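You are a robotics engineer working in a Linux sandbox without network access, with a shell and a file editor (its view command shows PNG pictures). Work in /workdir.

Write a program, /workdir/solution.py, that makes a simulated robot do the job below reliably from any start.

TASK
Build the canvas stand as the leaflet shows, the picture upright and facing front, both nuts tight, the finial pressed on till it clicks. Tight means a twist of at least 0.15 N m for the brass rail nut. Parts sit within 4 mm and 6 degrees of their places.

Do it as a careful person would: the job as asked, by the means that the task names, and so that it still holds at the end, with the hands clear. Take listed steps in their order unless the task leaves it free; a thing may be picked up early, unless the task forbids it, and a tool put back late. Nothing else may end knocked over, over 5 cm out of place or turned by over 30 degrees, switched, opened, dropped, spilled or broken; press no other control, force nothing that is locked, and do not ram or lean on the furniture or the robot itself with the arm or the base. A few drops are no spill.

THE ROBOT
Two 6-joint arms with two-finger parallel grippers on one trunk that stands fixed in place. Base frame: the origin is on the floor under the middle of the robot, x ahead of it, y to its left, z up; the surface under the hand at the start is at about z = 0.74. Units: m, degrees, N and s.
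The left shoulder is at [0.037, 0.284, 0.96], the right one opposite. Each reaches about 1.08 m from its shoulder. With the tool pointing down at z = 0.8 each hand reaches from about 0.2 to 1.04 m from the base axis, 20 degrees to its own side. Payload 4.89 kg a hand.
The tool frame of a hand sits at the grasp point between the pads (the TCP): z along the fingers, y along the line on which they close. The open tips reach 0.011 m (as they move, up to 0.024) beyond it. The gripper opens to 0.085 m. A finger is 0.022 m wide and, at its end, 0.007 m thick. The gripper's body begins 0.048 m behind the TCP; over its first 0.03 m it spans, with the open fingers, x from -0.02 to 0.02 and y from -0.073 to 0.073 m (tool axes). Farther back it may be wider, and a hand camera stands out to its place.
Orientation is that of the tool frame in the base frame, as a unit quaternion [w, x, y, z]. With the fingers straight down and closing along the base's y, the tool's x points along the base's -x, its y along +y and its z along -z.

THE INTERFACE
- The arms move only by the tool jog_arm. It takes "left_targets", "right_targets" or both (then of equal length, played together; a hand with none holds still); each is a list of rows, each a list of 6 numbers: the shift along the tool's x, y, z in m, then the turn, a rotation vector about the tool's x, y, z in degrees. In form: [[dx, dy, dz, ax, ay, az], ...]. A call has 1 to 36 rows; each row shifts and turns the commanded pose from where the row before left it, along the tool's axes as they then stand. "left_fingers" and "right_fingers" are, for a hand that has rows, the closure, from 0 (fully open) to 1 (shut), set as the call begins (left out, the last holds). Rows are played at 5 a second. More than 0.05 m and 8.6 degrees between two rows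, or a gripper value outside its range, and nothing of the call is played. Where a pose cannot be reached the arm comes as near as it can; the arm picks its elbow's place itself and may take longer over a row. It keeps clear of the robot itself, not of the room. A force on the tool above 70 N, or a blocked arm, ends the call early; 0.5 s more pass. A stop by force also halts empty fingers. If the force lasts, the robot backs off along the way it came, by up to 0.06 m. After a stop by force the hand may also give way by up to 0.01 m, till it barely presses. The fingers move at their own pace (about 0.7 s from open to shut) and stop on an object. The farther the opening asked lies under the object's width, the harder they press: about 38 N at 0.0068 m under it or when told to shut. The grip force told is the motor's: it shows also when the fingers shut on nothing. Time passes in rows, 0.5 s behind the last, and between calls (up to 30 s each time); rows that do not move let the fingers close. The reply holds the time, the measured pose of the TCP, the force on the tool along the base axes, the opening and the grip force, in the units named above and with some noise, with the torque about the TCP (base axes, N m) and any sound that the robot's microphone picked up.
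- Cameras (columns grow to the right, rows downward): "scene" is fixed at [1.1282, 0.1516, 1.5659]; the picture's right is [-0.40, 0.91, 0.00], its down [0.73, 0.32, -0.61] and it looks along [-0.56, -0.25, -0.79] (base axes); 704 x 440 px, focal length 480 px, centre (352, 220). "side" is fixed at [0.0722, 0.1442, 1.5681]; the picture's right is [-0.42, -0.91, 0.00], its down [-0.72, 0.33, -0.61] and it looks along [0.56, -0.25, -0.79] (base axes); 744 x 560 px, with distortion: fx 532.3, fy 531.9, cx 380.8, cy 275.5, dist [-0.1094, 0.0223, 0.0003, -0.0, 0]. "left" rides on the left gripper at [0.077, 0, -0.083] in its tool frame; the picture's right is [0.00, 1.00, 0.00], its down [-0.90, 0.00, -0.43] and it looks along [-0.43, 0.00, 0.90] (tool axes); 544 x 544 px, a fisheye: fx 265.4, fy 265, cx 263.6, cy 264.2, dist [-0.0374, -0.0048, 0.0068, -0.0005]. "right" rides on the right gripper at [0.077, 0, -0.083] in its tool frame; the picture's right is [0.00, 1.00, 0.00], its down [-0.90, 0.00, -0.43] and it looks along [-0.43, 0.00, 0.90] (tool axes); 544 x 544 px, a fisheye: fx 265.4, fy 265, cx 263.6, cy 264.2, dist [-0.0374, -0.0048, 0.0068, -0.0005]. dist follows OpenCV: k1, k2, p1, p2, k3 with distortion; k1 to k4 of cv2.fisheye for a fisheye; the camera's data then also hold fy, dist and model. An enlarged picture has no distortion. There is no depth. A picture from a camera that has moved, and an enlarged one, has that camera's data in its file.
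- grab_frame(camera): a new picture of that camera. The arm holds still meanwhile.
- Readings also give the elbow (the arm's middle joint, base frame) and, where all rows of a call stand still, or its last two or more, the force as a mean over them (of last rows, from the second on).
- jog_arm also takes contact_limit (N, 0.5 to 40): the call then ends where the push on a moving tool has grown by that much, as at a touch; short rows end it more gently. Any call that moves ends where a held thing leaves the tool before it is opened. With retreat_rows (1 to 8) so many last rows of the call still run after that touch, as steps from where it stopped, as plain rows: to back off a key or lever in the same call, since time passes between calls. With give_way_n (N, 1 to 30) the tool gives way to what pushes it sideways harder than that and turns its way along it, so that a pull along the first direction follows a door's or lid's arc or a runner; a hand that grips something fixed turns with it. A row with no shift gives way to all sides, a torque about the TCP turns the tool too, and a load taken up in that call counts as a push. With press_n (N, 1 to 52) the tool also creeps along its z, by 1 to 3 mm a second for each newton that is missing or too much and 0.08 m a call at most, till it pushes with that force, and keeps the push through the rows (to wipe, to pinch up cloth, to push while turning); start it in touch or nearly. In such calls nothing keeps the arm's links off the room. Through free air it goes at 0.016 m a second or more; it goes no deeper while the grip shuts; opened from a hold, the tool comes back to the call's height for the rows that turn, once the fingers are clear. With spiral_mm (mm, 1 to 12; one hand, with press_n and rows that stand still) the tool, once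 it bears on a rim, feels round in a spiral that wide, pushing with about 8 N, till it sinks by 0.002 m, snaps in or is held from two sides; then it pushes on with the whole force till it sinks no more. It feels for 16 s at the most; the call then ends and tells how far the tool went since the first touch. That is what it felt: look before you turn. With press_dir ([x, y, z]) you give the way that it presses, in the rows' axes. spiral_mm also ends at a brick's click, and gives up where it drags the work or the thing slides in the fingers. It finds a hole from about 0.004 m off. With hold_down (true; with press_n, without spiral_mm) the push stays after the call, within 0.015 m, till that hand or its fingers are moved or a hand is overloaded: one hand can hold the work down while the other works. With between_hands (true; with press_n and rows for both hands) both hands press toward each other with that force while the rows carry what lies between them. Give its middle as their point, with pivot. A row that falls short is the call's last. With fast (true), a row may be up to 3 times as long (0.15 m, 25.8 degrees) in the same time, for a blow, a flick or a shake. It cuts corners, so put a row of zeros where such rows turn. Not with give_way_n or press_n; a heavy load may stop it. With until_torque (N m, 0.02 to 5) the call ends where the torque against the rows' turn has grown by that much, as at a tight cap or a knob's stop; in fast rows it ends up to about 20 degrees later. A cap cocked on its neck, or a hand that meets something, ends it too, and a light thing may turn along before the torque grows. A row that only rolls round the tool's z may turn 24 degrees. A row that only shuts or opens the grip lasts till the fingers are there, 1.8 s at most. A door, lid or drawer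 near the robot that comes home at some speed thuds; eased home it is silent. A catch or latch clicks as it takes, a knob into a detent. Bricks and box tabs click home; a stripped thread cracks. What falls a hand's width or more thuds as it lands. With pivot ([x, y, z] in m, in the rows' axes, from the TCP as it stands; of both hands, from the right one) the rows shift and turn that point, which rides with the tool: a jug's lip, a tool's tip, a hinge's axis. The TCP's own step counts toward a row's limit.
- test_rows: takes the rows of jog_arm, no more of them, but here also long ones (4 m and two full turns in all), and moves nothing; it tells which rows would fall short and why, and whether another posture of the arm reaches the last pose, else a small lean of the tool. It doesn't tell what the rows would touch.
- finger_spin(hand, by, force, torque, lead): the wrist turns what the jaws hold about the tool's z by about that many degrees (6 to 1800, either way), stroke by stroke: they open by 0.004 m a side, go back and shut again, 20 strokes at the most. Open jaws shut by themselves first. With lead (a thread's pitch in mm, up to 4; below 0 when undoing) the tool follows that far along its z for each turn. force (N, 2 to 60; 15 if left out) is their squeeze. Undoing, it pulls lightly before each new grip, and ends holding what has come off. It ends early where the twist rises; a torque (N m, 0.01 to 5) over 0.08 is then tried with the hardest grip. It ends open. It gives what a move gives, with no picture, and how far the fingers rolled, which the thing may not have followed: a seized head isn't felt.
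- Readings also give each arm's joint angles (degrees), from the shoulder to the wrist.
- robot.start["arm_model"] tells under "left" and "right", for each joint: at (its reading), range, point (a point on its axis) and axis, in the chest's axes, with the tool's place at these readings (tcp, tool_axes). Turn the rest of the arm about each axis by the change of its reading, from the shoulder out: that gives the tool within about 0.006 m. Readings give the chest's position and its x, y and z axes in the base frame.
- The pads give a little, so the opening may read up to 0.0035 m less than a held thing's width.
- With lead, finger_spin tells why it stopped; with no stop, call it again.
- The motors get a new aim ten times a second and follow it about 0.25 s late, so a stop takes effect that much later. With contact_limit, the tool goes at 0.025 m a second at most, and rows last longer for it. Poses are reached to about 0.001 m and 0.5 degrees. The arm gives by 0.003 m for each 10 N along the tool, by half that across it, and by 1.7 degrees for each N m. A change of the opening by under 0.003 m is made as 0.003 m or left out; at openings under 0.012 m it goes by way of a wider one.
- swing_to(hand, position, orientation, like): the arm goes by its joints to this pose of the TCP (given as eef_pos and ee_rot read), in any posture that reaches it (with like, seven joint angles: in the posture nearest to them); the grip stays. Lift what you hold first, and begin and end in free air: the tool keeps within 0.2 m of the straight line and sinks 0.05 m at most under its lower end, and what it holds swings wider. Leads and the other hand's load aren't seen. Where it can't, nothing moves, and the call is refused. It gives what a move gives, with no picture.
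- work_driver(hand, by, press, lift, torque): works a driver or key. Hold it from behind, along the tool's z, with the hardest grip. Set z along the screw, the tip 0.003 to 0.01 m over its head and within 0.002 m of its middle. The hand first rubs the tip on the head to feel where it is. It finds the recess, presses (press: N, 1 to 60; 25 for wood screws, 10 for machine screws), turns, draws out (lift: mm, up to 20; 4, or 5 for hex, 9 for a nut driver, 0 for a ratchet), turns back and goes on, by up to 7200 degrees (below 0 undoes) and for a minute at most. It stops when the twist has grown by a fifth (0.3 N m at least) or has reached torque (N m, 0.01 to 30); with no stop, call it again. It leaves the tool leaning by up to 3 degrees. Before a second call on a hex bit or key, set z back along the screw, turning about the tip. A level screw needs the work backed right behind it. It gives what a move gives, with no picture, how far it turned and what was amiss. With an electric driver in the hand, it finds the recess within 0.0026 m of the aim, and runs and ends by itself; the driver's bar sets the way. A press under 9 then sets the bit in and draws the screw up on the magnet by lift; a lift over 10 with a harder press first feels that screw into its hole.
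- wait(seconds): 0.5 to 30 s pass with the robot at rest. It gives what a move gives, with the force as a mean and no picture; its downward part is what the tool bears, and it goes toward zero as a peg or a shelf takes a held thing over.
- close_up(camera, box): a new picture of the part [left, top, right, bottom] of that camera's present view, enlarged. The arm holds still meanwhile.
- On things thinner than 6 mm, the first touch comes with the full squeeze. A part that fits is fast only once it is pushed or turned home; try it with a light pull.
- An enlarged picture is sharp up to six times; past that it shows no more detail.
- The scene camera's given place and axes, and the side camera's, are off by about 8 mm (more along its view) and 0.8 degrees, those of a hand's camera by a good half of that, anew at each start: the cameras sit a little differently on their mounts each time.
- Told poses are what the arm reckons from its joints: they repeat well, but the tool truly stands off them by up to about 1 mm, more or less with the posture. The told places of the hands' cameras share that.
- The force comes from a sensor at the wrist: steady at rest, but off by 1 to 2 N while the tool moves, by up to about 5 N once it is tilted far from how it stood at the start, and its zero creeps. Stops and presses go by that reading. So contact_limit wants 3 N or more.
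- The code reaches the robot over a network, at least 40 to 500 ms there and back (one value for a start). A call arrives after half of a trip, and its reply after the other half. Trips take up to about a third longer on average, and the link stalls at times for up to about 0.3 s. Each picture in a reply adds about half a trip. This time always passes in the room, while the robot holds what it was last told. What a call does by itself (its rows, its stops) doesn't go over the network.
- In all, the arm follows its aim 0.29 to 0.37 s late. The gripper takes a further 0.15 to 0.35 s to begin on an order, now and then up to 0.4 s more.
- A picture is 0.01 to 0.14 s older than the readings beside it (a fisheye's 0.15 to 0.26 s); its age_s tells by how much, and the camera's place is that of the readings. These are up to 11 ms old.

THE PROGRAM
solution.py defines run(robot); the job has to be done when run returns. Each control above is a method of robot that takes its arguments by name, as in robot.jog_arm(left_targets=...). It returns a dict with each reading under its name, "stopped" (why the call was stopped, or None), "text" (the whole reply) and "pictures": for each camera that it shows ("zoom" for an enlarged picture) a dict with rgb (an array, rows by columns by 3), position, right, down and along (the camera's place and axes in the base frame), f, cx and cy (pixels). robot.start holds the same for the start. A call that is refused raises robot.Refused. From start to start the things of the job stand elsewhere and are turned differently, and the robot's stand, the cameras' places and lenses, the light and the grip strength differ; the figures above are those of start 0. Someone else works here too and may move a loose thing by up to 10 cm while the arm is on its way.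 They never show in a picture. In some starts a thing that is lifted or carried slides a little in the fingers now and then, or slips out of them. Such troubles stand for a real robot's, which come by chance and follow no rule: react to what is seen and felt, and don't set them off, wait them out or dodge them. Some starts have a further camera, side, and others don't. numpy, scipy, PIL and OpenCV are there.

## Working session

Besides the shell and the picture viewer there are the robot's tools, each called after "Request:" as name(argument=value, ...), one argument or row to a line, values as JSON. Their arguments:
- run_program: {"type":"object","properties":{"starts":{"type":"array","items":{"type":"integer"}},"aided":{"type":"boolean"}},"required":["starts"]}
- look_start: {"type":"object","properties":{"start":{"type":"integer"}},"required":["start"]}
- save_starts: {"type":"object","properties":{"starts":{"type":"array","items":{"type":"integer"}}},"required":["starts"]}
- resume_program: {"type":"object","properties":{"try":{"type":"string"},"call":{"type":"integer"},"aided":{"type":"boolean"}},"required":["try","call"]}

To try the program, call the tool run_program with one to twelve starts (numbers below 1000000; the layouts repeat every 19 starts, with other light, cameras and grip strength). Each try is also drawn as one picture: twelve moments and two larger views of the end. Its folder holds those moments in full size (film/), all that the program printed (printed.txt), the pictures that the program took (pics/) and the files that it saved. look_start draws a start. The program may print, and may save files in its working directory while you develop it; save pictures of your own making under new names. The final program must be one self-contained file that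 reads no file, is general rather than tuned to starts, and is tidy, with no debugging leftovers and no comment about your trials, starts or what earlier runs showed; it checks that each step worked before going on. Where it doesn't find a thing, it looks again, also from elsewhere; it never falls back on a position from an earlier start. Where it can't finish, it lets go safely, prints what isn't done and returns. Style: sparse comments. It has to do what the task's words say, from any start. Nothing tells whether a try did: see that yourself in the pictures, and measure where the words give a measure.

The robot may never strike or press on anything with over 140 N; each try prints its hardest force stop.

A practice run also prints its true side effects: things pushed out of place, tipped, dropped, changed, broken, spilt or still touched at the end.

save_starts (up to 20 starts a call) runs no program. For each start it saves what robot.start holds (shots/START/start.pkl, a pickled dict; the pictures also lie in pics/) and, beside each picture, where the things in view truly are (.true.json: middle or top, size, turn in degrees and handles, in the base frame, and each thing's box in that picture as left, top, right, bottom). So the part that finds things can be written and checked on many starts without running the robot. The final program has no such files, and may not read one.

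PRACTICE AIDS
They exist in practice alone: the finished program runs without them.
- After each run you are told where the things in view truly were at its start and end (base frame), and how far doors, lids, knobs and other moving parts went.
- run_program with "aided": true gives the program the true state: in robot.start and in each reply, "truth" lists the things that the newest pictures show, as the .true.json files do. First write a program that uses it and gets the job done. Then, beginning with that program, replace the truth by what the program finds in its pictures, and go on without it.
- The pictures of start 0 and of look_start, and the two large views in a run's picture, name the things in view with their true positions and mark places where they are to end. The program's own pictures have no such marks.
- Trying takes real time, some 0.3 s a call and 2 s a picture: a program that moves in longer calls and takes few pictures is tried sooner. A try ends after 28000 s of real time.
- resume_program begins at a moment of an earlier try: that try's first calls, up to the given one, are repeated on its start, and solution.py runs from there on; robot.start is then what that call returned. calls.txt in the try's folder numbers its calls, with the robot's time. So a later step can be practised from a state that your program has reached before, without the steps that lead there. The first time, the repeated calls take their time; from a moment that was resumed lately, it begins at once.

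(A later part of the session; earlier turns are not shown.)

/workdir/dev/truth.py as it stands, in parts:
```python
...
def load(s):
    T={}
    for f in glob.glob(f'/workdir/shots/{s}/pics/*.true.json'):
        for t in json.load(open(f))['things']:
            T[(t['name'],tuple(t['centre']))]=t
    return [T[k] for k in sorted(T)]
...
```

View /tmp/a.png

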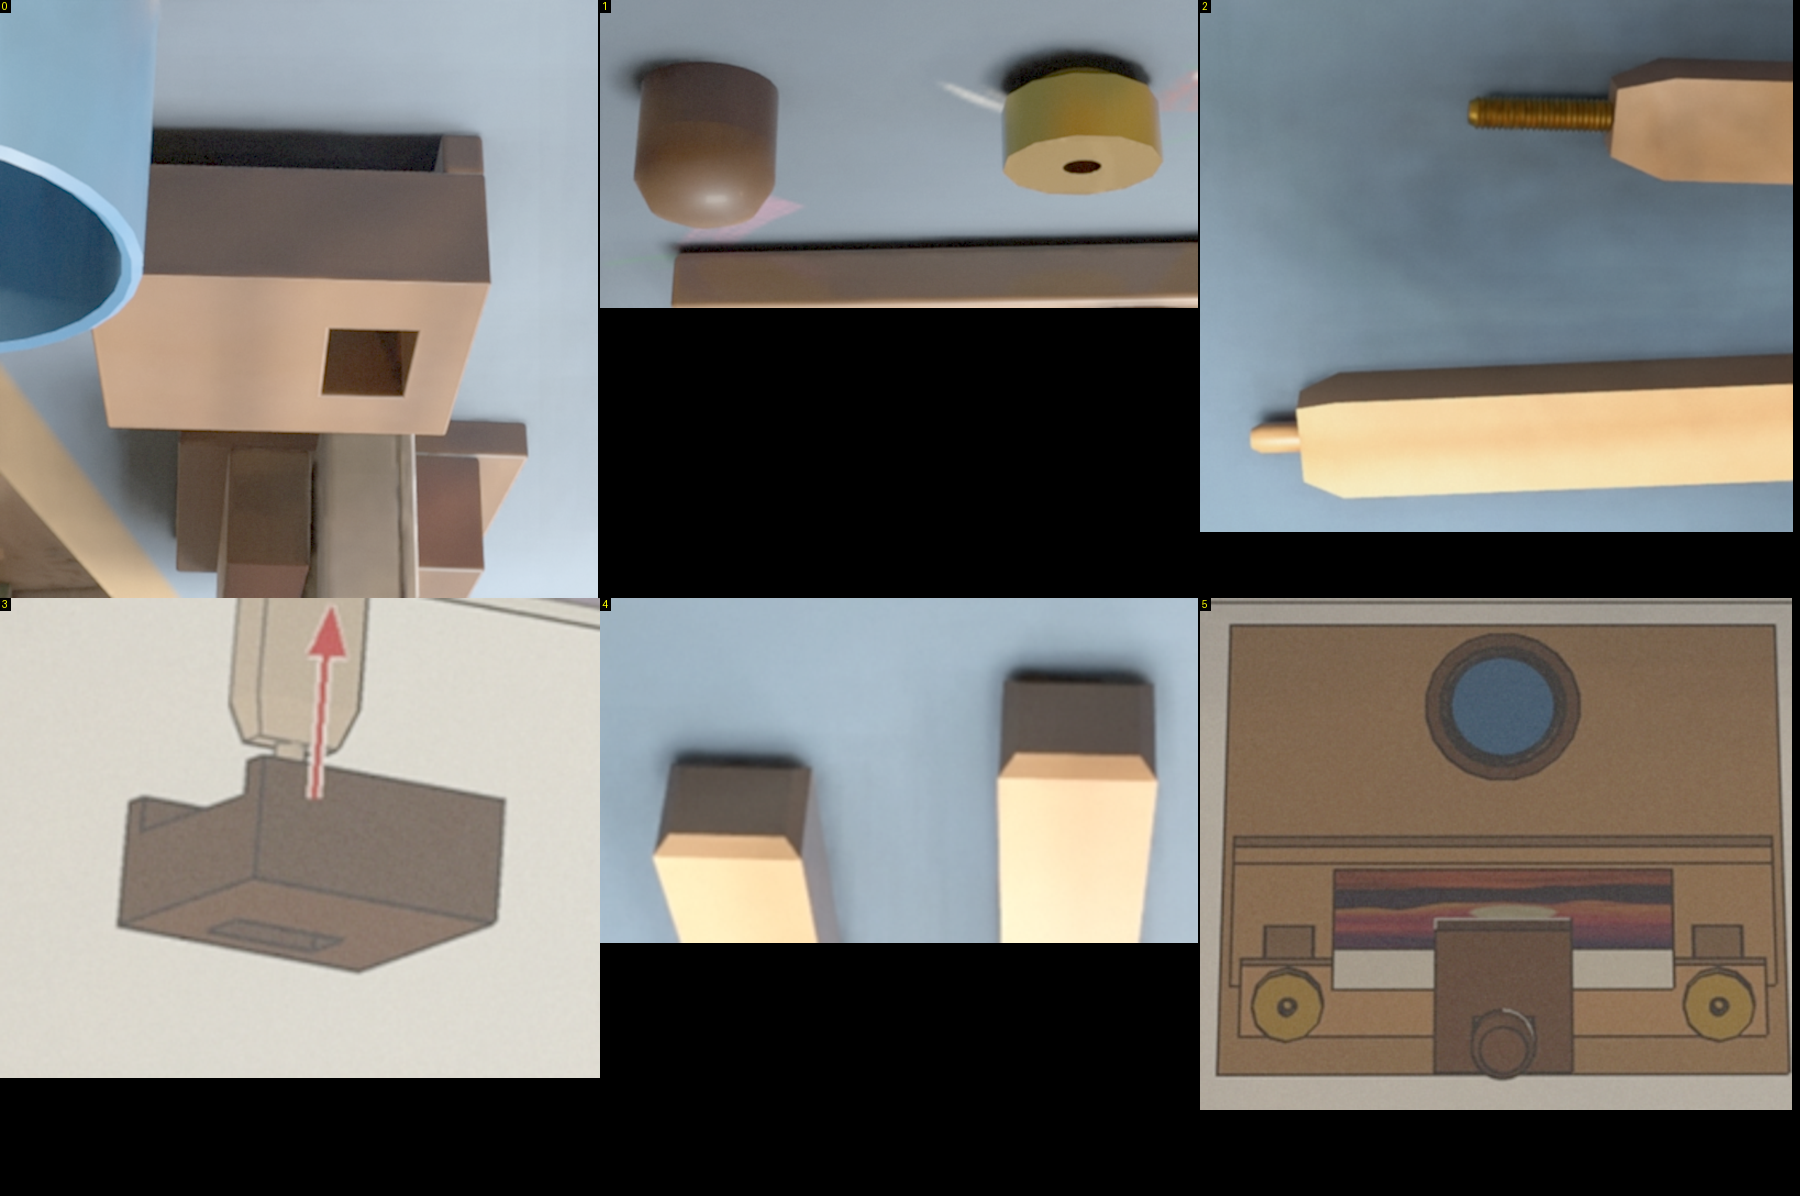

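```bash
cd /workdir; ls -la . dev runs shots | head -100; cat dev/lib0.py; cat dev/meas.py; cat dev/truth.py
```

```text
.:
total 40
drwxr-xr-x  7 agent agent 4096 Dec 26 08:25 .
drwxr-xr-x 22 root  root  4096 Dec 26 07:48 ..
drwxr-xr-x  2 agent agent 4096 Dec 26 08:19 dev
drwxr-xr-x  2 agent agent 4096 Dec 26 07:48 pics
drwxr-xr-x  8 agent agent 4096 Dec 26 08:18 runs
drwxr-xr-x 30 agent agent 4096 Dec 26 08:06 shots
-rw-r--r--  1 agent agent 6408 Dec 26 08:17 solution.py
drwxr-xr-x  3 agent agent 4096 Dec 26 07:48 start0

dev:
total 40
drwxr-xr-x 2 agent agent 4096 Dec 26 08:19 .
drwxr-xr-x 7 agent agent 4096 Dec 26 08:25 ..
-rw-r--r-- 1 agent agent  721 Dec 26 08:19 grid.py
-rw-r--r-- 1 agent agent 4400 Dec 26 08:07 lib0.py
-rw-r--r-- 1 agent agent 9231 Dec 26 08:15 meas.py
-rw-r--r-- 1 agent agent  801 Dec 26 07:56 sheet.py
-rw-r--r-- 1 agent agent  319 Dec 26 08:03 truth.py

runs:
total 32
drwxr-xr-x 8 agent agent 4096 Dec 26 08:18 .
drwxr-xr-x 7 agent agent 4096 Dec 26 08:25 ..
drwxr-xr-x 4 agent agent 4096 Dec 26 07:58 002_start17
drwxr-xr-x 3 agent agent 4096 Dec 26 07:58 003_start17
drwxr-xr-x 4 agent agent 4096 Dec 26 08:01 004_start0
drwxr-xr-x 4 agent agent 4096 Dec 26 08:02 005_start0
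drwxr-xr-x 4 agent agent 4096 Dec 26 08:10 007_start3
drwxr-xr-x 4 agent agent 4096 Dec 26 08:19 008_start3

shots:
total 120
drwxr-xr-x 30 agent agent 4096 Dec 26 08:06 .
drwxr-xr-x  7 agent agent 4096 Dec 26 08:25 ..
drwxr-xr-x  3 agent agent 4096 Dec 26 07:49 0
drwxr-xr-x  3 agent agent 4096 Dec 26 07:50 1
drwxr-xr-x  3 agent agent 4096 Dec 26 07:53 10
drwxr-xr-x  3 agent agent 4096 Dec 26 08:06 1000
drwxr-xr-x  3 agent agent 4096 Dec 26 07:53 11
drwxr-xr-x  3 agent agent 4096 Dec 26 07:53 12
drwxr-xr-x  3 agent agent 4096 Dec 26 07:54 13
drwxr-xr-x  3 agent agent 4096 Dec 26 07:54 14
drwxr-xr-x  3 agent agent 4096 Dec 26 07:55 16
drwxr-xr-x  3 agent agent 4096 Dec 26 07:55 17
drwxr-xr-x  3 agent agent 4096 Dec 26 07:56 18
drwxr-xr-x  3 agent agent 4096 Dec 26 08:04 19
drwxr-xr-x  3 agent agent 4096 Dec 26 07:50 2
drwxr-xr-x  3 agent agent 4096 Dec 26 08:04 20
drwxr-xr-x  3 agent agent 4096 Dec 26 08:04 21
drwxr-xr-x  3 agent agent 4096 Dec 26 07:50 3
drwxr-xr-x  3 agent agent 4096 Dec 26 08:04 33
drwxr-xr-x  3 agent agent 4096 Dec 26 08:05 34
drwxr-xr-x  3 agent agent 4096 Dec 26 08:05 36
drwxr-xr-x  3 agent agent 4096 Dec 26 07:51 4
drwxr-xr-x  3 agent agent 4096 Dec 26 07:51 5
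drwxr-xr-x  3 agent agent 4096 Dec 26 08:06 5003
drwxr-xr-x  3 agent agent 4096 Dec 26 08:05 53
drwxr-xr-x  3 agent agent 4096 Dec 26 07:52 6
drwxr-xr-x  3 agent agent 4096 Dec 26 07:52 7
drwxr-xr-x  3 agent agent 4096 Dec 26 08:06 72
drwxr-xr-x  3 agent agent 4096 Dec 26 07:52 8
drwxr-xr-x  3 agent agent 4096 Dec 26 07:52 9
import numpy as np, pickle, cv2
from PIL import Image
from scipy.spatial.transform import Rotation as Rot
def q2R(q): return Rot.from_quat([q[1],q[2],q[3],q[0]]).as_matrix()
def R2q(R):
    q=Rot.from_matrix(R).as_quat(); return [float(q[3]),float(q[0]),float(q[1]),float(q[2])]
def rv(v): return Rot.from_rotvec(np.radians(v)).as_matrix()
def Rx(a): return rv([a,0,0])
def Ry(a): return rv([0,a,0])
def Rz(a): return rv([0,0,a])
DOWN=np.diag([-1.,1,-1])
CAMP=np.array([0.077,0,-0.083]); CAMR=np.array([[0,1,0],[-0.9026,0,-0.4304],[-0.4304,0,0.9026]]).T
def project(p,X):
    X=np.atleast_2d(X)-p['position']; x=X@p['right']; y=X@p['down']; z=X@p['along']
    if p.get('model')=='fisheye':
        r=np.hypot(x,y)+1e-12; th=np.arctan2(r,z); k=p['dist']
        td=th*(1+k[0]*th**2+k[1]*th**4+k[2]*th**6+k[3]*th**8); u=x/r*td; v=y/r*td
    else:
        u=x/z; v=y/z
        if p.get('model')=='radial':
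            k=p['dist']; r2=u*u+v*v; s=1+k[0]*r2+k[1]*r2*r2+k[4]*r2**3
            u,v=u*s+2*k[2]*u*v+k[3]*(r2+2*u*u), v*s+k[2]*(r2+2*v*v)+2*k[3]*u*v
    return np.c_[p['cx']+p['f']*u,p['cy']+p.get('fy',p['f'])*v]
class B:
    def __init__(s,robot):
        s.r=robot; s.last=robot.start; s.cams=dict(robot.start.get('pictures',{})); s.saved={}
    def pose(s,h): return np.array(s.last[h+'_eef_pos']),q2R(s.last[h+'_ee_rot'])
    def call(s,name,**k):
        r=getattr(s.r,name)(**k)
        if 'left_eef_pos' in r: s.last=r
        return r
    def rows(s,p0,R0,p1,R1,step=0.04,ang=8):
        w=Rot.from_matrix(R0.T@R1).as_rotvec(); n=int(max(1,np.ceil(np.linalg.norm(p1-p0)/step),np.ceil(np.degrees(np.linalg.norm(w))/ang)))
        out=[]
        for i in range(n):
            R=R0@Rot.from_rotvec(w*i/n).as_matrix()
            out.append([float(x) for x in np.r_[R.T@(p1-p0)/n,np.degrees(w/n)]])
        return out
    def go(s,h,p,R=None,step=0.04,ang=8,fing=None,**k):
        p0,R0=s.pose(h); p=np.array(p,float)
        if R is None: R=R0
        rows=s.rows(p0,R0,p,R,step,ang)
        if fing is not None: k[h+'_fingers']=fing
        for i in range(0,len(rows),36):
            r=s.call('jog_arm',**{h+'_targets':rows[i:i+36]},**k)
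            if r['stopped']: break
        p1,R1=s.pose(h)
        print('go',h,np.round(p,4),'err',np.round((p1-p)*1000,1),np.round(Rot.from_matrix(R1@R.T).as_rotvec(degrees=True),2),r['stopped'],r[h+'_joint angles'],r[h+'_ft_force'],r['clock'],list(r.get('pictures',{})))
        return r
    def aim(s,h,target,d,R):
        C=R@CAMR; c=np.array(target)-C[:,2]*d
        return s.go(h,c-R@CAMP,R)
    def zoom(s,h,target,half,name):
        p,R=s.pose(h); C=R@CAMR
        cam=dict(position=p+R@CAMP,right=C[:,0],down=C[:,1],along=C[:,2],f=265.4,cx=263.6,cy=264.2,model='fisheye',dist=[-0.0374,-0.0048,0.0068,-0.0005])
        u,v=project(cam,np.array(target))[0]
        r=s.call('close_up',camera=h,box=[int(u-half),int(v-half),int(u+half),int(v+half)])
        z=r['pictures']['zoom']; Image.fromarray(z['rgb']).save(name+'.png')
        z=dict(z); z['tcp']=(p,R); z['truth']=r.get('truth'); s.saved[name]=z
        pass
        return z
    def dump(s): pickle.dump(s.saved,open('saved.pkl','wb'))
LIM=np.array([[-170,170],[-95,112],[2,164],[-66,273],[-170,170],[-175,175]],float)
SG={'left':1,'right':-1}
def fk(h,q):
    s=SG[h]; psi=-s*q[0]; Z=Rz(psi); b=np.array([0.06,s*0.42,0.96]); n=Z[:,1]
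    el=b+Z@Ry(q[1])@[0,0,0.425]; w1=el+Z@Ry(q[1]+q[2])@[0,0,0.392]
    F=Z@Ry(q[1]+q[2]-q[3]); W=w1-s*0.134*n+0.1*F[:,0]
    R=F@Rx(s*(q[4]-90))@Rz(s*q[5])@DOWN
    return W+0.242*R[:,2],R
def ik(h,p,R):
    s=SG[h]; b=np.array([0.06,s*0.42,0.96]); W=p-0.242*R[:,2]-b
    r=np.hypot(W[0],W[1]); out=[]
    if r<0.14: return out
    psi=np.degrees(np.arctan2(W[1],W[0])+np.arcsin(s*0.134/r)); Z=Rz(psi)
    a=Rot.from_matrix(Z.T@R@DOWN).as_euler('YXZ',degrees=True)
    for phi,al,ga in (a,(a[0]+180,180-a[1],a[2]+180)):
        w=Z.T@W-0.1*Ry(phi)[:,0]; c=(w[0]**2+w[2]**2-0.425**2-0.392**2)/(2*0.425*0.392)
        if abs(c)>1: continue
        e=np.arccos(c); q2=np.degrees(np.arctan2(w[0],w[2])-np.arctan2(0.392*np.sin(e),0.425+0.392*np.cos(e))); e=np.degrees(e)
        wrap=lambda x,m:(x-m+180)%360-180+m
        q=np.array([-s*psi,q2,e,wrap(q2+e-phi,103),wrap(s*al+90,0),wrap(s*ga,0)])
        if np.all(q>=LIM[:,0]) and np.all(q<=LIM[:,1]): out.append(q)
    return out
def joints(r,h): return np.delete(np.array(r[h+'_joint angles']),2)
import sys,pickle,numpy as np,cv2
sys.path.insert(0,'/workdir/dev')
from lib0 import *
from scipy.optimize import least_squares
from scipy.ndimage import map_coordinates, gaussian_filter
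def TT(R=np.eye(3),p=(0,0,0)):
    M=np.eye(4); M[:3,:3]=R; M[:3,3]=p; return M
class Sh:
    def __init__(s): s.E=[]; s.B=[]
    def line(s,a,b,n1,n2,n=8,sm=0,M=np.eye(4)):
        a,b=np.array(a,float),np.array(b,float); R=M[:3,:3]
        for t in (np.arange(n)+.7)/(n+.4):
            s.E.append(np.r_[R@(a+(b-a)*t)+M[:3,3],R@(b-a)/np.linalg.norm(b-a),R@n1,R@n2,sm])
    def loop(s,pts,z,up=1,hole=False,n=8,M=np.eye(4)):
        for a,b in zip(pts,pts[1:]+pts[:1]):
            o=np.array([b[1]-a[1],a[0]-b[0],0.]); o/=np.linalg.norm(o); u=np.array([0,0,up*1.])
            s.line([*a,z],[*b,z],u,u if hole else o,n,0,M)
    def rect(s,cx,cy,w,d): return [(cx-w/2,cy-d/2),(cx+w/2,cy-d/2),(cx+w/2,cy+d/2),(cx-w/2,cy+d/2)]
    def box(s,cx,cy,w,d,z0,z1,n=14,M=np.eye(4),bottom=False,sides=True):
        r=s.rect(cx,cy,w,d); s.loop(r,z1,1,False,n,M)
        if bottom: s.loop(r,z0,-1,False,n,M)
        if sides:
            for x,y in r: s.line([x,y,z0],[x,y,z1],np.array([np.sign(x-cx),0,0]),np.array([0,np.sign(y-cy),0]),4,0,M)
        s.B.append((M@TT(p=(cx,cy,(z0+z1)/2)),np.array([w,d,z1-z0])/2))
    def circ(s,cx,cy,r,z,up=1,hole=False,k=24,M=np.eye(4)):
        r=r/np.cos(np.pi/k)
        s.loop([(cx+r*np.cos(a),cy+r*np.sin(a)) for a in np.arange(k)*2*np.pi/k],z,up,hole,1,M)
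    def cyl(s,r,z0,z1,M=np.eye(4),n=6):
        k=48
            d=lambda t:np.array([np.cos(t),np.sin(t),0])
            s.line(r*d(a)+[0,0,z0],r*d(a)+[0,0,z1],d(a-np.pi/k),d(a+np.pi/k),n,1,M)
def models(D):
    S={}
    s=S['foot']=Sh(); s.box(0,0,D['fw'],D['fd'],0,D['fh'],sides=False)
    M=TT(Rx(-D['tilt']),(0,D['by'],D['bz']))
    s.box(0,D['boff'],D['bl'],D['bw'],-36,0,M=M)
    for x in (-1,1): s.loop(s.rect(x*D['sp'],0,D['mw'],D['md']),0,1,True,5,M)
    s.loop(s.rect(0,0,D['m2w'],D['m2d']),0,1,True,5,M)
    s.circ(0,D['ry'],D['ro'],D['rz']); s.circ(0,D['ry'],D['ri'],D['rz'],1,True)
    # lying bars: local y along the bar, z up
    s=S['upright']=Sh(); w=D['uw']/2
    s.loop([(-w,D['uc']),(w,D['uc']),(w,D['ut']),(D['utw']/2,D['ul']),(-D['utw']/2,D['ul']),(-w,D['ut'])],14,1,False,10)
    s.B.append((TT(p=(0,D['ul']/2,7)),np.array([w,D['ul']/2-6,7])))
    s.circ(0,D['uh'],D['uhr'],14,1,True,16)
    M=TT(Rx(-90),(0,0,7)); s.cyl(D['sr'],D['ul']+3,207,M); s.circ(0,0,2,D['utop'],1,False,12,M)
    s=S['mast']=Sh(); w=D['aw']/2
    s.loop([(-w,D['ac']),(w,D['ac']),(w,D['at']),(D['atw']/2,D['al']),(-D['atw']/2,D['al']),(-w,D['at'])],12,1,False,10)
    s.B.append((TT(p=(0,D['al']/2,6)),np.array([w,D['al']/2-6,6])))
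    M=TT(Rx(-90),(0,0,6)); s.cyl(D['pr'],D['al']+2,D['al']+5,M,3)
    s=S['rail']=Sh(); s.box(0,0,D['rl'],D['rw'],0,14,sides=False); s.loop(s.rect(0,0,D['rhw'],D['rhd']),14,1,True,5)
    for x in (-1,1): s.circ(x*D['sp2'],0,D['rhr'],14,1,True,16)
    s=S['ledge']=Sh(); s.box(0,0,D['ll'],D['lw'],0,D['lh']); s.box(0,-D['lw']/2+D['lipw']/2,D['ll'],D['lipw'],D['lh'],D['liph'],sides=False)
    s.E=[e for e in s.E if not (abs(e[1]+D['lw']/2)<1e-6 and abs(e[2]-D['lh'])<1e-6)]
    for x in (-1,1): s.loop(s.rect(x*D['sp3'],D['lhy'],D['lhw'],D['lhd']),D['lh'],1,True,5)
    s.loop(s.rect(0,D['lhy2'],D['lh2w'],D['lh2d']),D['lh'],1,True,5)
    s=S['clamp']=Sh(); s.box(0,0,D['cw'],D['cd'],D['cz0'],D['ch'],bottom=True); s.loop(s.rect(0,D['chy'],D['chw'],D['chd']),D['ch'],1,True,5)
    s=S['peg']=Sh(); s.cyl(D['phr'],1,D['ph']-1); s.circ(0,0,D['phr'],D['ph']); s.cyl(D['ppr'],D['ph']+3,32); s.circ(0,0,D['ptr'],D['pl'],1,False,12)
    s.B.append((TT(p=(0,0,26)),np.array([2.5,2.5,10])))
    s=S['nut']=Sh(); s.circ(0,0,D['nr'],D['nh']); s.circ(0,0,D['nhr'],D['nh'],1,True,16); s.circ(0,0,D['nr'],D['nz'],-1)
    s.B.append((TT(p=(0,0,10)),np.array([9,9,4.5])))
    s=S['finial']=Sh(); s.cyl(D['fr'],1,12); s.circ(0,0,D['fr'],12)
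    for s in S.values(): s.E=np.array(s.E)
    return S
D0=dict(fw=216,fd=180,fh=12,tilt=10,by=40,bz=51,boff=0,bl=204,bw=34,sp=83,mw=19,md=15,m2w=23,m2d=13,ry=-55,ro=29.5,ri=23.5,rz=20,
 uw=18,uc=1.5,ut=178,ul=186,utw=12,uh=52,uhr=3.3,sr=2.6,utop=210,aw=22,ac=1.5,at=282,al=290,atw=16,pr=3,
 rl=200,rw=28,rhw=23,rhd=13,sp2=83,rhr=3.7,ll=208,lw=57,lh=17,lipw=6,liph=23,sp3=83,lhy=13,lhw=19,lhd=15,lhy2=13,lh2w=23,lh2d=13,
 cw=52,cd=56,cz0=6,ch=25,chy=13,chw=23,chd=13,phr=7.5,ph=18,ppr=3,ptr=2,pl=37,nr=13.3,nh=15,nhr=3.2,nz=4,fr=12)
def cam(v,he):
    C=np.c_[v['right'],v['down'],v['along']]; p,R=v['tcp']
    return np.array(v['position'])*1000+R@he[:3], R@rv(he[3:6])@R.T@C
def proj(v,he,X):
    c,C=cam(v,he); Y=(X-c)@C
    return np.c_[v['cx']-.5+v['f']*Y[:,0]/Y[:,2],v['cy']-.5+v['f']*Y[:,1]/Y[:,2]]
def blocked(c,X,boxes):
    out=np.zeros(len(X),bool)
    for M,h in boxes:
        o=(c-M[:3,3])@M[:3,:3]; d=(X-c)@M[:3,:3]; h=h-0.6
        t1=(-h-o)/d; t2=(h-o)/d
        a=np.minimum(t1,t2).max(1); b=np.maximum(t1,t2).min(1); out|=(a<b)&(a<1)&(b>0)
    return out
def search(img,u,n,rng):
    s=np.arange(-rng-1,rng+1.01,.5); t=np.c_[-n[:,1],n[:,0]]; prof=0
    for k in (-2,0,2):
        Q=(u[:,None]+s[None,:,None]*n[:,None]+k*t[:,None]).astype(np.float32)
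        prof=prof+cv2.remap(img,Q[...,0],Q[...,1],cv2.INTER_CUBIC,borderMode=cv2.BORDER_REPLICATE)/3
    g=np.linalg.norm(prof[:,2:]-prof[:,:-2],axis=2); s=s[1:-1]
    w=g*np.exp(-.5*(s/(rng*.7))**2); w[:,[0,-1]]=0; w[:,1:-1]*=(g[:,1:-1]>=g[:,2:])&(g[:,1:-1]>=g[:,:-2]); i=np.clip(w.argmax(1),1,len(s)-2); r=np.arange(len(u))
    a,b,c=g[r,i-1],g[r,i],g[r,i+1]
    return s[i]+.25*np.clip((a-c)/(a-2*b+c-1e-9),-1,1), b*(w.max(1)>0)
if __name__=='__main__':
    import truth
    V=pickle.load(open('/workdir/runs/007_start3/saved.pkl','rb'))
    things=[]
    for t in truth.load(3):
        n=t['name'].split()[-1]
        if n in('leaflet','canvas','pot','block'): continue
        x,y=np.array(t['centre'][:2])*1000; yaw=t['yaw']
        if n in('upright','mast'):
            o=Rz(yaw)@[0,-t['size'][2]*500,0]; x+=o[0]; y+=o[1]
        things.append([n,x,y,yaw])
    keys=list(D0); nv=len(V); nt=len(things)
    x0=np.r_[np.zeros(6),[D0[k] for k in keys],np.array([t[1:] for t in things]).ravel(),np.zeros(nv*3),740]
    sig=np.r_[4,4,4,.5,.5,.5,np.ones(len(keys))*5,np.tile([.7,.7,1],nt),np.ones(nv*3)*.3,.5]
    for k in('fw','fd','rl','ll','utop','cw','cd','pl','nh','liph','ch'): sig[6+keys.index(k)]=.3
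    cache={}
    def unpack(x):
        d=tuple(x[6:6+len(keys)])
        if d not in cache:
            if len(cache)>200: cache.clear()
            cache[d]=models(dict(zip(keys,d)))
        P=x[6+len(keys):6+len(keys)+3*nt].reshape(-1,3)
        return x[:6],cache[d],[TT(Rz(p[2]),(p[0],p[1],x[-1])) for p in P],x[6+len(keys)+3*nt:-1].reshape(-1,3)
    imgs={k:gaussian_filter(v['rgb'].astype(np.float32),(1,1,0)) for k,v in V.items()}
    x=x0.copy()
    try: x=np.load('/tmp/x.npy'); RN=[1.5,1,.8]
    except: RN=[7,5,4,3,2,1.5,1,.8]
    for it,rmm in enumerate(RN):
        he,S,Ms,dv=unpack(x); obs=[]
        boxes=[(M@b,h) for t,M in zip(things,Ms) for b,h in S[t[0]].B]
        for iv,(k,v) in enumerate(V.items()):
            c,C=cam(v,he); vis=v['rgb'].copy()
            for i,(t,M) in enumerate(zip(things,Ms)):
                E=S[t[0]].E; R=M[:3,:3]; X=E[:,:3]@R.T+M[:3,3]+dv[iv]; e=c-X; e/=np.linalg.norm(e,axis=1)[:,None]
                f1=(E[:,6:9]@R.T*e).sum(1)>0; f2=(E[:,9:12]@R.T*e).sum(1)>0
                u=proj(v,he,X); ok=np.where(E[:,12]>0,f1^f2,f1|f2)&(u>8).all(1)&(u<535).all(1)&~blocked(c,X-dv[iv],boxes)&(e@C[:,2]<0)
                idx=np.nonzero(ok)[0]
                if len(idx)<3: continue
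                u=u[idx]; tt=proj(v,he,X[idx]+E[idx,3:6]@R.T*.1)-u; tt/=np.linalg.norm(tt,axis=1)[:,None]; n=np.c_[-tt[:,1],tt[:,0]]
                sc=v['f']/np.linalg.norm(c-X[idx],axis=1).mean()
                d,g=search(imgs[k],u,n,max(2.5,rmm*sc)); m=g>2
                obs.append((iv,v,i,idx[m],(u+d[:,None]*n)[m],n[m],np.minimum(g[m]/8,1)/sc**.5/2))
                for a,dd in zip(u[m],d[m]): cv2.circle(vis,tuple(int(z*8) for z in a),10,(0,255,0) if abs(dd)<1 else (255,0,0),-1,16,3)
            Image.fromarray(vis).save(f'/tmp/m_{k}.png')
        def res(x):
            he,S,Ms,dv=unpack(x); out=[]
            for iv,v,i,idx,q,n,w in obs:
                M=Ms[i]; out.append(((proj(v,he,S[things[i][0]].E[idx,:3]@M[:3,:3].T+M[:3,3]+dv[iv])-q)*n).sum(1)*w)
            return np.concatenate(out)/.15
        r=res(x); J=np.array([(res(x+np.eye(len(x))[j]*1e-3)-r)/1e-3 for j in range(len(x))]).T
        sg=sig.copy()
        if rmm>4.5: sg[6:6+len(keys)]=.05; sg[6+len(keys)+3*nt:]=.02
        dx=np.zeros(len(x))
        for k in range(25):
            rr=r+J@dx; w=1/(1+(rr/(rmm*max(1,4-k*.3)))**2)
            H=J.T@(J*w[:,None])+np.diag(1/sg**2); dx=-np.linalg.solve(H,J.T@(w*r)+(x-x0)/sg**2)
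        x+=dx; print(rmm,np.median(abs(rr)),x[:6].round(2),x[-1])
    np.save('/tmp/x.npy',x); sd=np.sqrt(np.diag(np.linalg.inv(H)))
    print(' '.join('%s=%.2f(%.2f)'%(k,x[6+i],sd[6+i]) for i,k in enumerate(keys)))
    print((x-x0)[6+len(keys):6+len(keys)+3*nt].reshape(-1,3).round(1).tolist()); print(unpack(x)[3].round(1).tolist())
import json,glob,pickle
def load(s):
    T={}
    for f in glob.glob(f'/workdir/shots/{s}/pics/*.true.json'):
        for t in json.load(open(f))['things']:
            T[(t['name'],tuple(t['centre']))]=t
    return [T[k] for k in sorted(T)]
def start(s): return pickle.load(open(f'/workdir/shots/{s}/start.pkl','rb'))
```

View /workdir/start0/pics/000_scene.png

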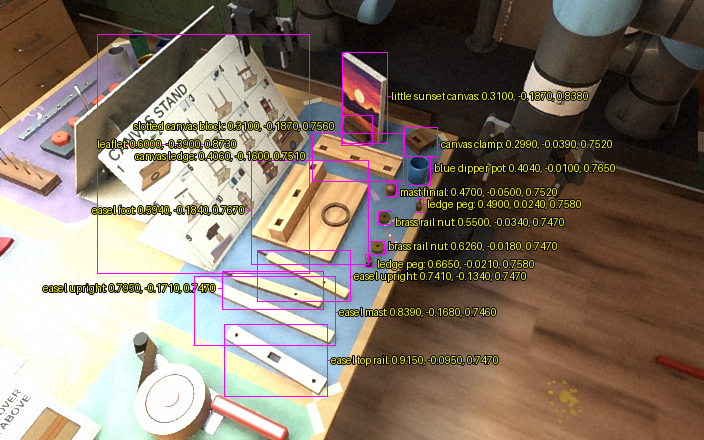

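View /workdir/start0/pics/000_side.png

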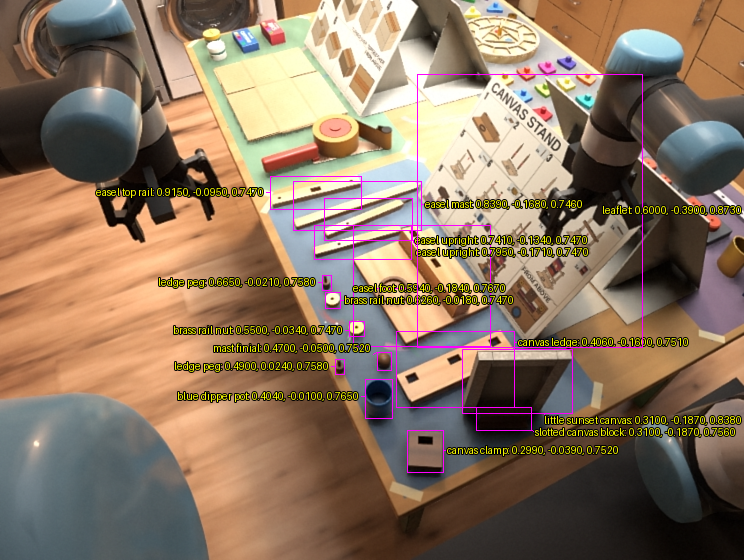

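```bash
cd /workdir; ls runs/*/ | head -120; python3 - <<'E'
import sys; sys.path.insert(0,'dev')
import truth,json
for t in truth.load(0): print(json.dumps(t))
E
cat runs/007_start3/printed.txt | tail -30; cat dev/sheet.py
```

```text
runs/002_start17/:
calls.txt
film
film.png
leaf00.png
leaf01.png
leaf02.png
leaf03.png
leaf04.png
leaf05.png
leaf06.png
leaf07.png
leaf08.png
leaf09.png
leaf10.png
leaf_all.png
pics
printed.txt
solution.py

runs/003_start17/:
pics

runs/004_start0/:
calls.txt
film
film.png
leaf0.png
leaf1.png
leaf2.png
leaf3.png
leaf4.png
leaf5.png
leaf6.png
pics
printed.txt
saved.pkl
solution.py

runs/005_start0/:
calls.txt
film
film.png
foot_top.png
pics
printed.txt
solution.py

runs/007_start3/:
bars_s.png
bars_top.png
calls.txt
canvas_s.png
clamp_s.png
clamp_top.png
film
film.png
fin_s.png
fin_top.png
foot_s.png
foot_s2.png
foot_top.png
foot_top2.png
foot_top3.png
ledge_s.png
ledge_top.png
nut_s.png
nut_top.png
pics
printed.txt
rail.png
saved.pkl
solution.py
up_a.png
up_b.png
up_s2.png

runs/008_start3/:
calls.txt
film
film.png
g_back.png
g_front.png
g_front10.png
g_front6.png
g_side.png
g_tip.png
ov1.png
ov2.png
ov3.png
own10.png
own3.png
own6.png
own8.png
pics
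printed.txt
saved.pkl
scene.png
side.png
solution.py
{"name": "blue dipper pot", "centre": [0.404, -0.01, 0.765], "size": [0.045, 0.045, 0.05], "yaw": -62.0, "tilt": 0, "foot_top_z": [0.74, 0.79], "box": [100, 39, 160, 91]}
{"name": "brass rail nut", "centre": [0.55, -0.034, 0.747], "size": [0.027, 0.027, 0.015], "yaw": 113.0, "tilt": 0, "foot_top_z": [0.74, 0.755], "box": [112, 145, 132, 166]}
{"name": "brass rail nut", "centre": [0.626, -0.018, 0.747], "size": [0.027, 0.027, 0.015], "yaw": -102.0, "tilt": 0, "foot_top_z": [0.74, 0.755], "box": [124, 191, 144, 210]}
{"name": "canvas clamp", "centre": [0.299, -0.039, 0.752], "size": [0.052, 0.056, 0.025], "yaw": -119.0, "tilt": 0, "foot_top_z": [0.74, 0.765], "box": [90, -8, 158, 52]}
{"name": "canvas ledge", "centre": [0.406, -0.16, 0.751], "size": [0.208, 0.057, 0.023], "yaw": -90.0, "tilt": 0, "foot_top_z": [0.74, 0.763], "box": [13, 52, 127, 134]}
{"name": "easel foot", "centre": [0.594, -0.184, 0.767], "size": [0.216, 0.18, 0.054], "yaw": -178.0, "tilt": 0, "foot_top_z": [0.74, 0.794], "box": [11, 113, 126, 256]}
{"name": "easel mast", "centre": [0.839, -0.168, 0.746], "size": [0.022, 0.012, 0.298], "yaw": 180.0, "tilt": 90, "foot_top_z": [0.74, 0.752], "box": [51, 296, 157, 318]}
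{"name": "easel top rail", "centre": [0.915, -0.095, 0.747], "size": [0.2, 0.028, 0.014], "yaw": 84.0, "tilt": 0, "foot_top_z": [0.74, 0.754], "box": [93, 322, 140, 345]}
{"name": "easel upright", "centre": [0.741, -0.134, 0.747], "size": [0.018, 0.014, 0.21], "yaw": 175.0, "tilt": 90, "foot_top_z": [0.74, 0.754], "box": [58, 255, 142, 275]}
{"name": "easel upright", "centre": [0.795, -0.171, 0.747], "size": [0.018, 0.014, 0.21], "yaw": -176.0, "tilt": 90, "foot_top_z": [0.74, 0.754], "box": [56, 279, 130, 299]}
{"name": "leaflet", "centre": [0.6, -0.39, 0.873], "size": [0.42, 0.193, 0.265], "yaw": -180.0, "tilt": 0, "foot_top_z": [0.74, 1.005], "box": [-19, 64, 96, 366]}
{"name": "ledge peg", "centre": [0.49, 0.024, 0.758], "size": [0.015, 0.015, 0.037], "yaw": 22.0, "tilt": 0, "foot_top_z": [0.74, 0.777], "box": [142, 106, 160, 120]}
{"name": "ledge peg", "centre": [0.665, -0.021, 0.758], "size": [0.015, 0.015, 0.037], "yaw": 99.0, "tilt": 0, "foot_top_z": [0.74, 0.777], "box": [127, 218, 142, 230]}
{"name": "little sunset canvas", "centre": [0.31, -0.187, 0.838], "size": [0.13, 0.016, 0.18], "yaw": 65.0, "tilt": 0, "foot_top_z": [0.748, 0.928], "box": [10, 5, 110, 97]}
{"name": "mast finial", "centre": [0.47, -0.05, 0.752], "size": [0.024, 0.024, 0.024], "yaw": -63.0, "tilt": 0, "foot_top_z": [0.74, 0.764], "box": [101, 99, 124, 121]}
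{"name": "slotted canvas block", "centre": [0.31, -0.187, 0.756], "size": [0.08, 0.07, 0.032], "yaw": -115.0, "tilt": 0, "foot_top_z": [0.74, 0.772], "box": [17, 16, 98, 99]}
go right [ 0.35 -0.55  1.2 ] err [-0.3  0.5  0.2] [ 0.23 -0.23  0.  ] None [-49.3, -26.7, 0.0, 101.5, 74.9, 89.7, -49.3] [0.3, 1.0, 0.0] 3.2 []
go left [0.55 0.15 1.05] err [ 0.2 -0.8  0. ] [ 0.23 -0.11  0.  ] None [15.2, 8.3, 0.0, 94.7, 103.1, 90.2, 15.2] [0.3, 0.3, 0.1] 5.4 []
go left [0.6228 0.021  0.9589] err [-0.6 -0.2  0.1] [-0.14  0.15 -0.09] None [20.9, 42.3, 0.0, 55.9, 74.0, 81.0, 18.9] [0.4, 0.1, -1.4] 7.4 []
go left [ 0.7058 -0.019   0.8559] err [-0.5 -0.2  0.6] [-0.25  0.15 -0.06] None [21.4, 62.7, 0.0, 33.0, 71.6, 80.8, 19.3] [0.0, 0.4, -1.1] 9.6 []
go left [ 0.589  -0.0528  0.8559] err [ 0.8  0.8 -0.3] [0.08 0.03 0.25] None [37.5, 47.2, 0.0, 64.7, 95.6, 110.0, -49.3] [0.2, -1.0, 1.6] 13.3 []
go left [0.795  0.064  0.9419] err [-0.2 -1.1  1.3] [ 0.11  0.01 -0.02] None [15.3, 63.6, 0.0, 18.6, 67.2, 86.1, 14.7] [-0.3, 0.3, -0.3] 17.0 []
go left [0.7966 0.106  0.8415] err [ 0.2  0.9 -0.3] [-0.04 -0.22 -0.23] None [12.1, 64.8, 0.0, 31.0, 75.8, 85.8, 11.1] [0.1, 0.0, -0.6] 18.9 []
go left [ 0.8043 -0.054   0.8627] err [ 0.6 -1.2 -0.3] [ 0.12 -0.04  0.11] None [23.8, 64.8, 0.0, 30.3, 94.7, 89.8, 23.9] [0.0, 0.2, -0.2] 21.5 []
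go left [0.9079 0.116  0.8808] err [ 0.5 -0.1  0.9] [-0.11 -0.16  0.12] None [11.1, 71.0, 0.0, 15.3, 85.8, 89.9, 11.3] [-0.1, -0.2, 0.0] 24.9 []
go left [0.6718 0.198  0.8089] err [-0.3  1.1 -0. ] [0.14 0.27 0.09] None [6.9, 45.6, 0.0, 72.9, 92.9, 87.1, 6.4] [0.0, 0.2, -1.0] 28.6 []
go left [0.4418 0.055  0.9829] err [-0.8  0.8  0.5] [-0.1  -0.32 -0.45] None [24.2, 17.4, 0.0, 91.0, 85.1, 80.0, 21.7] [0.7, 0.1, -1.0] 31.8 []
go left [0.3458 0.106  0.8439] err [-1.1 -0.4  0.2] [-0.22  0.04  0.05] None [23.3, 14.4, 0.0, 119.0, 109.7, 79.9, 21.2] [0.2, 0.0, -0.8] 34.1 []
go left [0.5288 0.185  0.8439] err [-0.2  0.3 -0.2] [0.14 0.38 0.09] None [9.7, 27.9, 0.0, 98.2, 100.5, 85.8, 8.9] [0.6, 0.1, -1.0] 36.7 []
go left [0.5  0.25 1.  ] err [-0.1 -0.3 -0.6] [-0.04 -0.48  0.1 ] None [2.3, -2.8, 0.0, 114.5, 112.3, 85.5, -87.6] [0.5, -0.2, -0.3] 40.4 []
go left [0.3295 0.2051 0.8438] err [-1.4 -0.3  1.3] [ 0.05  0.36 -0.03] None [-12.1, -7.9, 0.0, 151.1, 127.4, 56.7, -116.8] [1.0, 0.9, -2.4] 42.5 []
go left [0.408  0.2843 0.8762] err [-0.1  0.8 -0.6] [-0.22  0.15 -0.05] None [-23.1, -6.5, 0.0, 142.3, 120.4, 58.5, -117.4] [0.4, 0.5, -1.9] 44.4 []
go left [0.525  0.2761 0.8253] err [1.  0.2 0.1] [ 0.33 -0.08  0.03] None [-19.0, 18.8, 0.0, 128.3, 130.9, 50.5, -114.9] [0.8, 1.3, -2.9] 46.6 []
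go left [0.643  0.2634 0.8068] err [-1.   0.1  0.9] [-0.22  0.06  0.15] None [-14.7, 33.1, 0.0, 109.7, 128.9, 47.1, -110.0] [0.4, 0.9, -2.6] 48.7 []
go left [0.589  0.1463 0.9163] err [ 0.2 -0.1 -0.6] [ 0.24 -0.08  0.02] None [4.3, 17.2, 0.0, 109.4, 128.6, 65.7, -85.3] [0.2, 0.4, -2.0] 51.0 []
go left [0.4239 0.1339 1.0387] err [-0.2  0.7  0. ] [-0.15 -0.36 -0.04] None [9.6, -2.8, 0.0, 108.1, 92.7, 69.0, -122.8] [0.5, 0.4, -1.7] 53.5 []
go left [0.795  0.2199 0.8274] err [-1.5 -0.5 -2.2] [ 0.17  0.43 -0.28] None [-4.1, 45.3, 0.0, 78.4, 120.8, 60.7, -95.0] [0.1, 0.6, -2.1] 57.1 []
go left [0.55 0.1  1.05] err [ 0.1 -0.2 -0.2] [-0.17 -0.35  0.39] None [20.9, 14.5, 0.0, 86.1, 96.0, 92.2, -23.6] [0.1, 0.1, 0.0] 60.2 []
go left [ 0.4066 -0.009   0.9436] err [-0.4  0.3 -0.1] [0.23 0.1  0.02] None [39.8, 10.7, 0.0, 111.3, 129.1, 96.2, 39.5] [0.2, 0.3, 0.6] 62.2 []
go left [ 0.7644 -0.0213  0.8774] err [ 0.5 -1.  -0.3] [ 0.02  0.21 -0.05] None [22.2, 46.5, 0.0, 68.5, 129.2, 88.0, -7.5] [0.3, -0.2, -0.4] 65.7 []
import sys
from PIL import Image, ImageDraw
def sheet(files, out, cols=3, scale=1.0, labels=None):
    ims=[Image.open(f).convert('RGB') if isinstance(f,str) else f for f in files]
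    w=int(max(i.width for i in ims)*scale); h=int(max(i.height for i in ims)*scale)
    rows=(len(ims)+cols-1)//cols
    S=Image.new('RGB',(w*cols,h*rows))
    for k,i in enumerate(ims):
        i=i.resize((int(i.width*scale),int(i.height*scale)),Image.LANCZOS)
        d=ImageDraw.Draw(i); t=labels[k] if labels else (files[k][-40:] if isinstance(files[k],str) else str(k))
        d.rectangle([0,0,6*len(t)+4,12],fill=(0,0,0)); d.text((2,0),t,fill=(255,255,0))
        S.paste(i,((k%cols)*w,(k//cols)*h))
    S.save(out)
if __name__=='__main__':
    sheet(sys.argv[4:],sys.argv[1],int(sys.argv[2]),float(sys.argv[3]))
```

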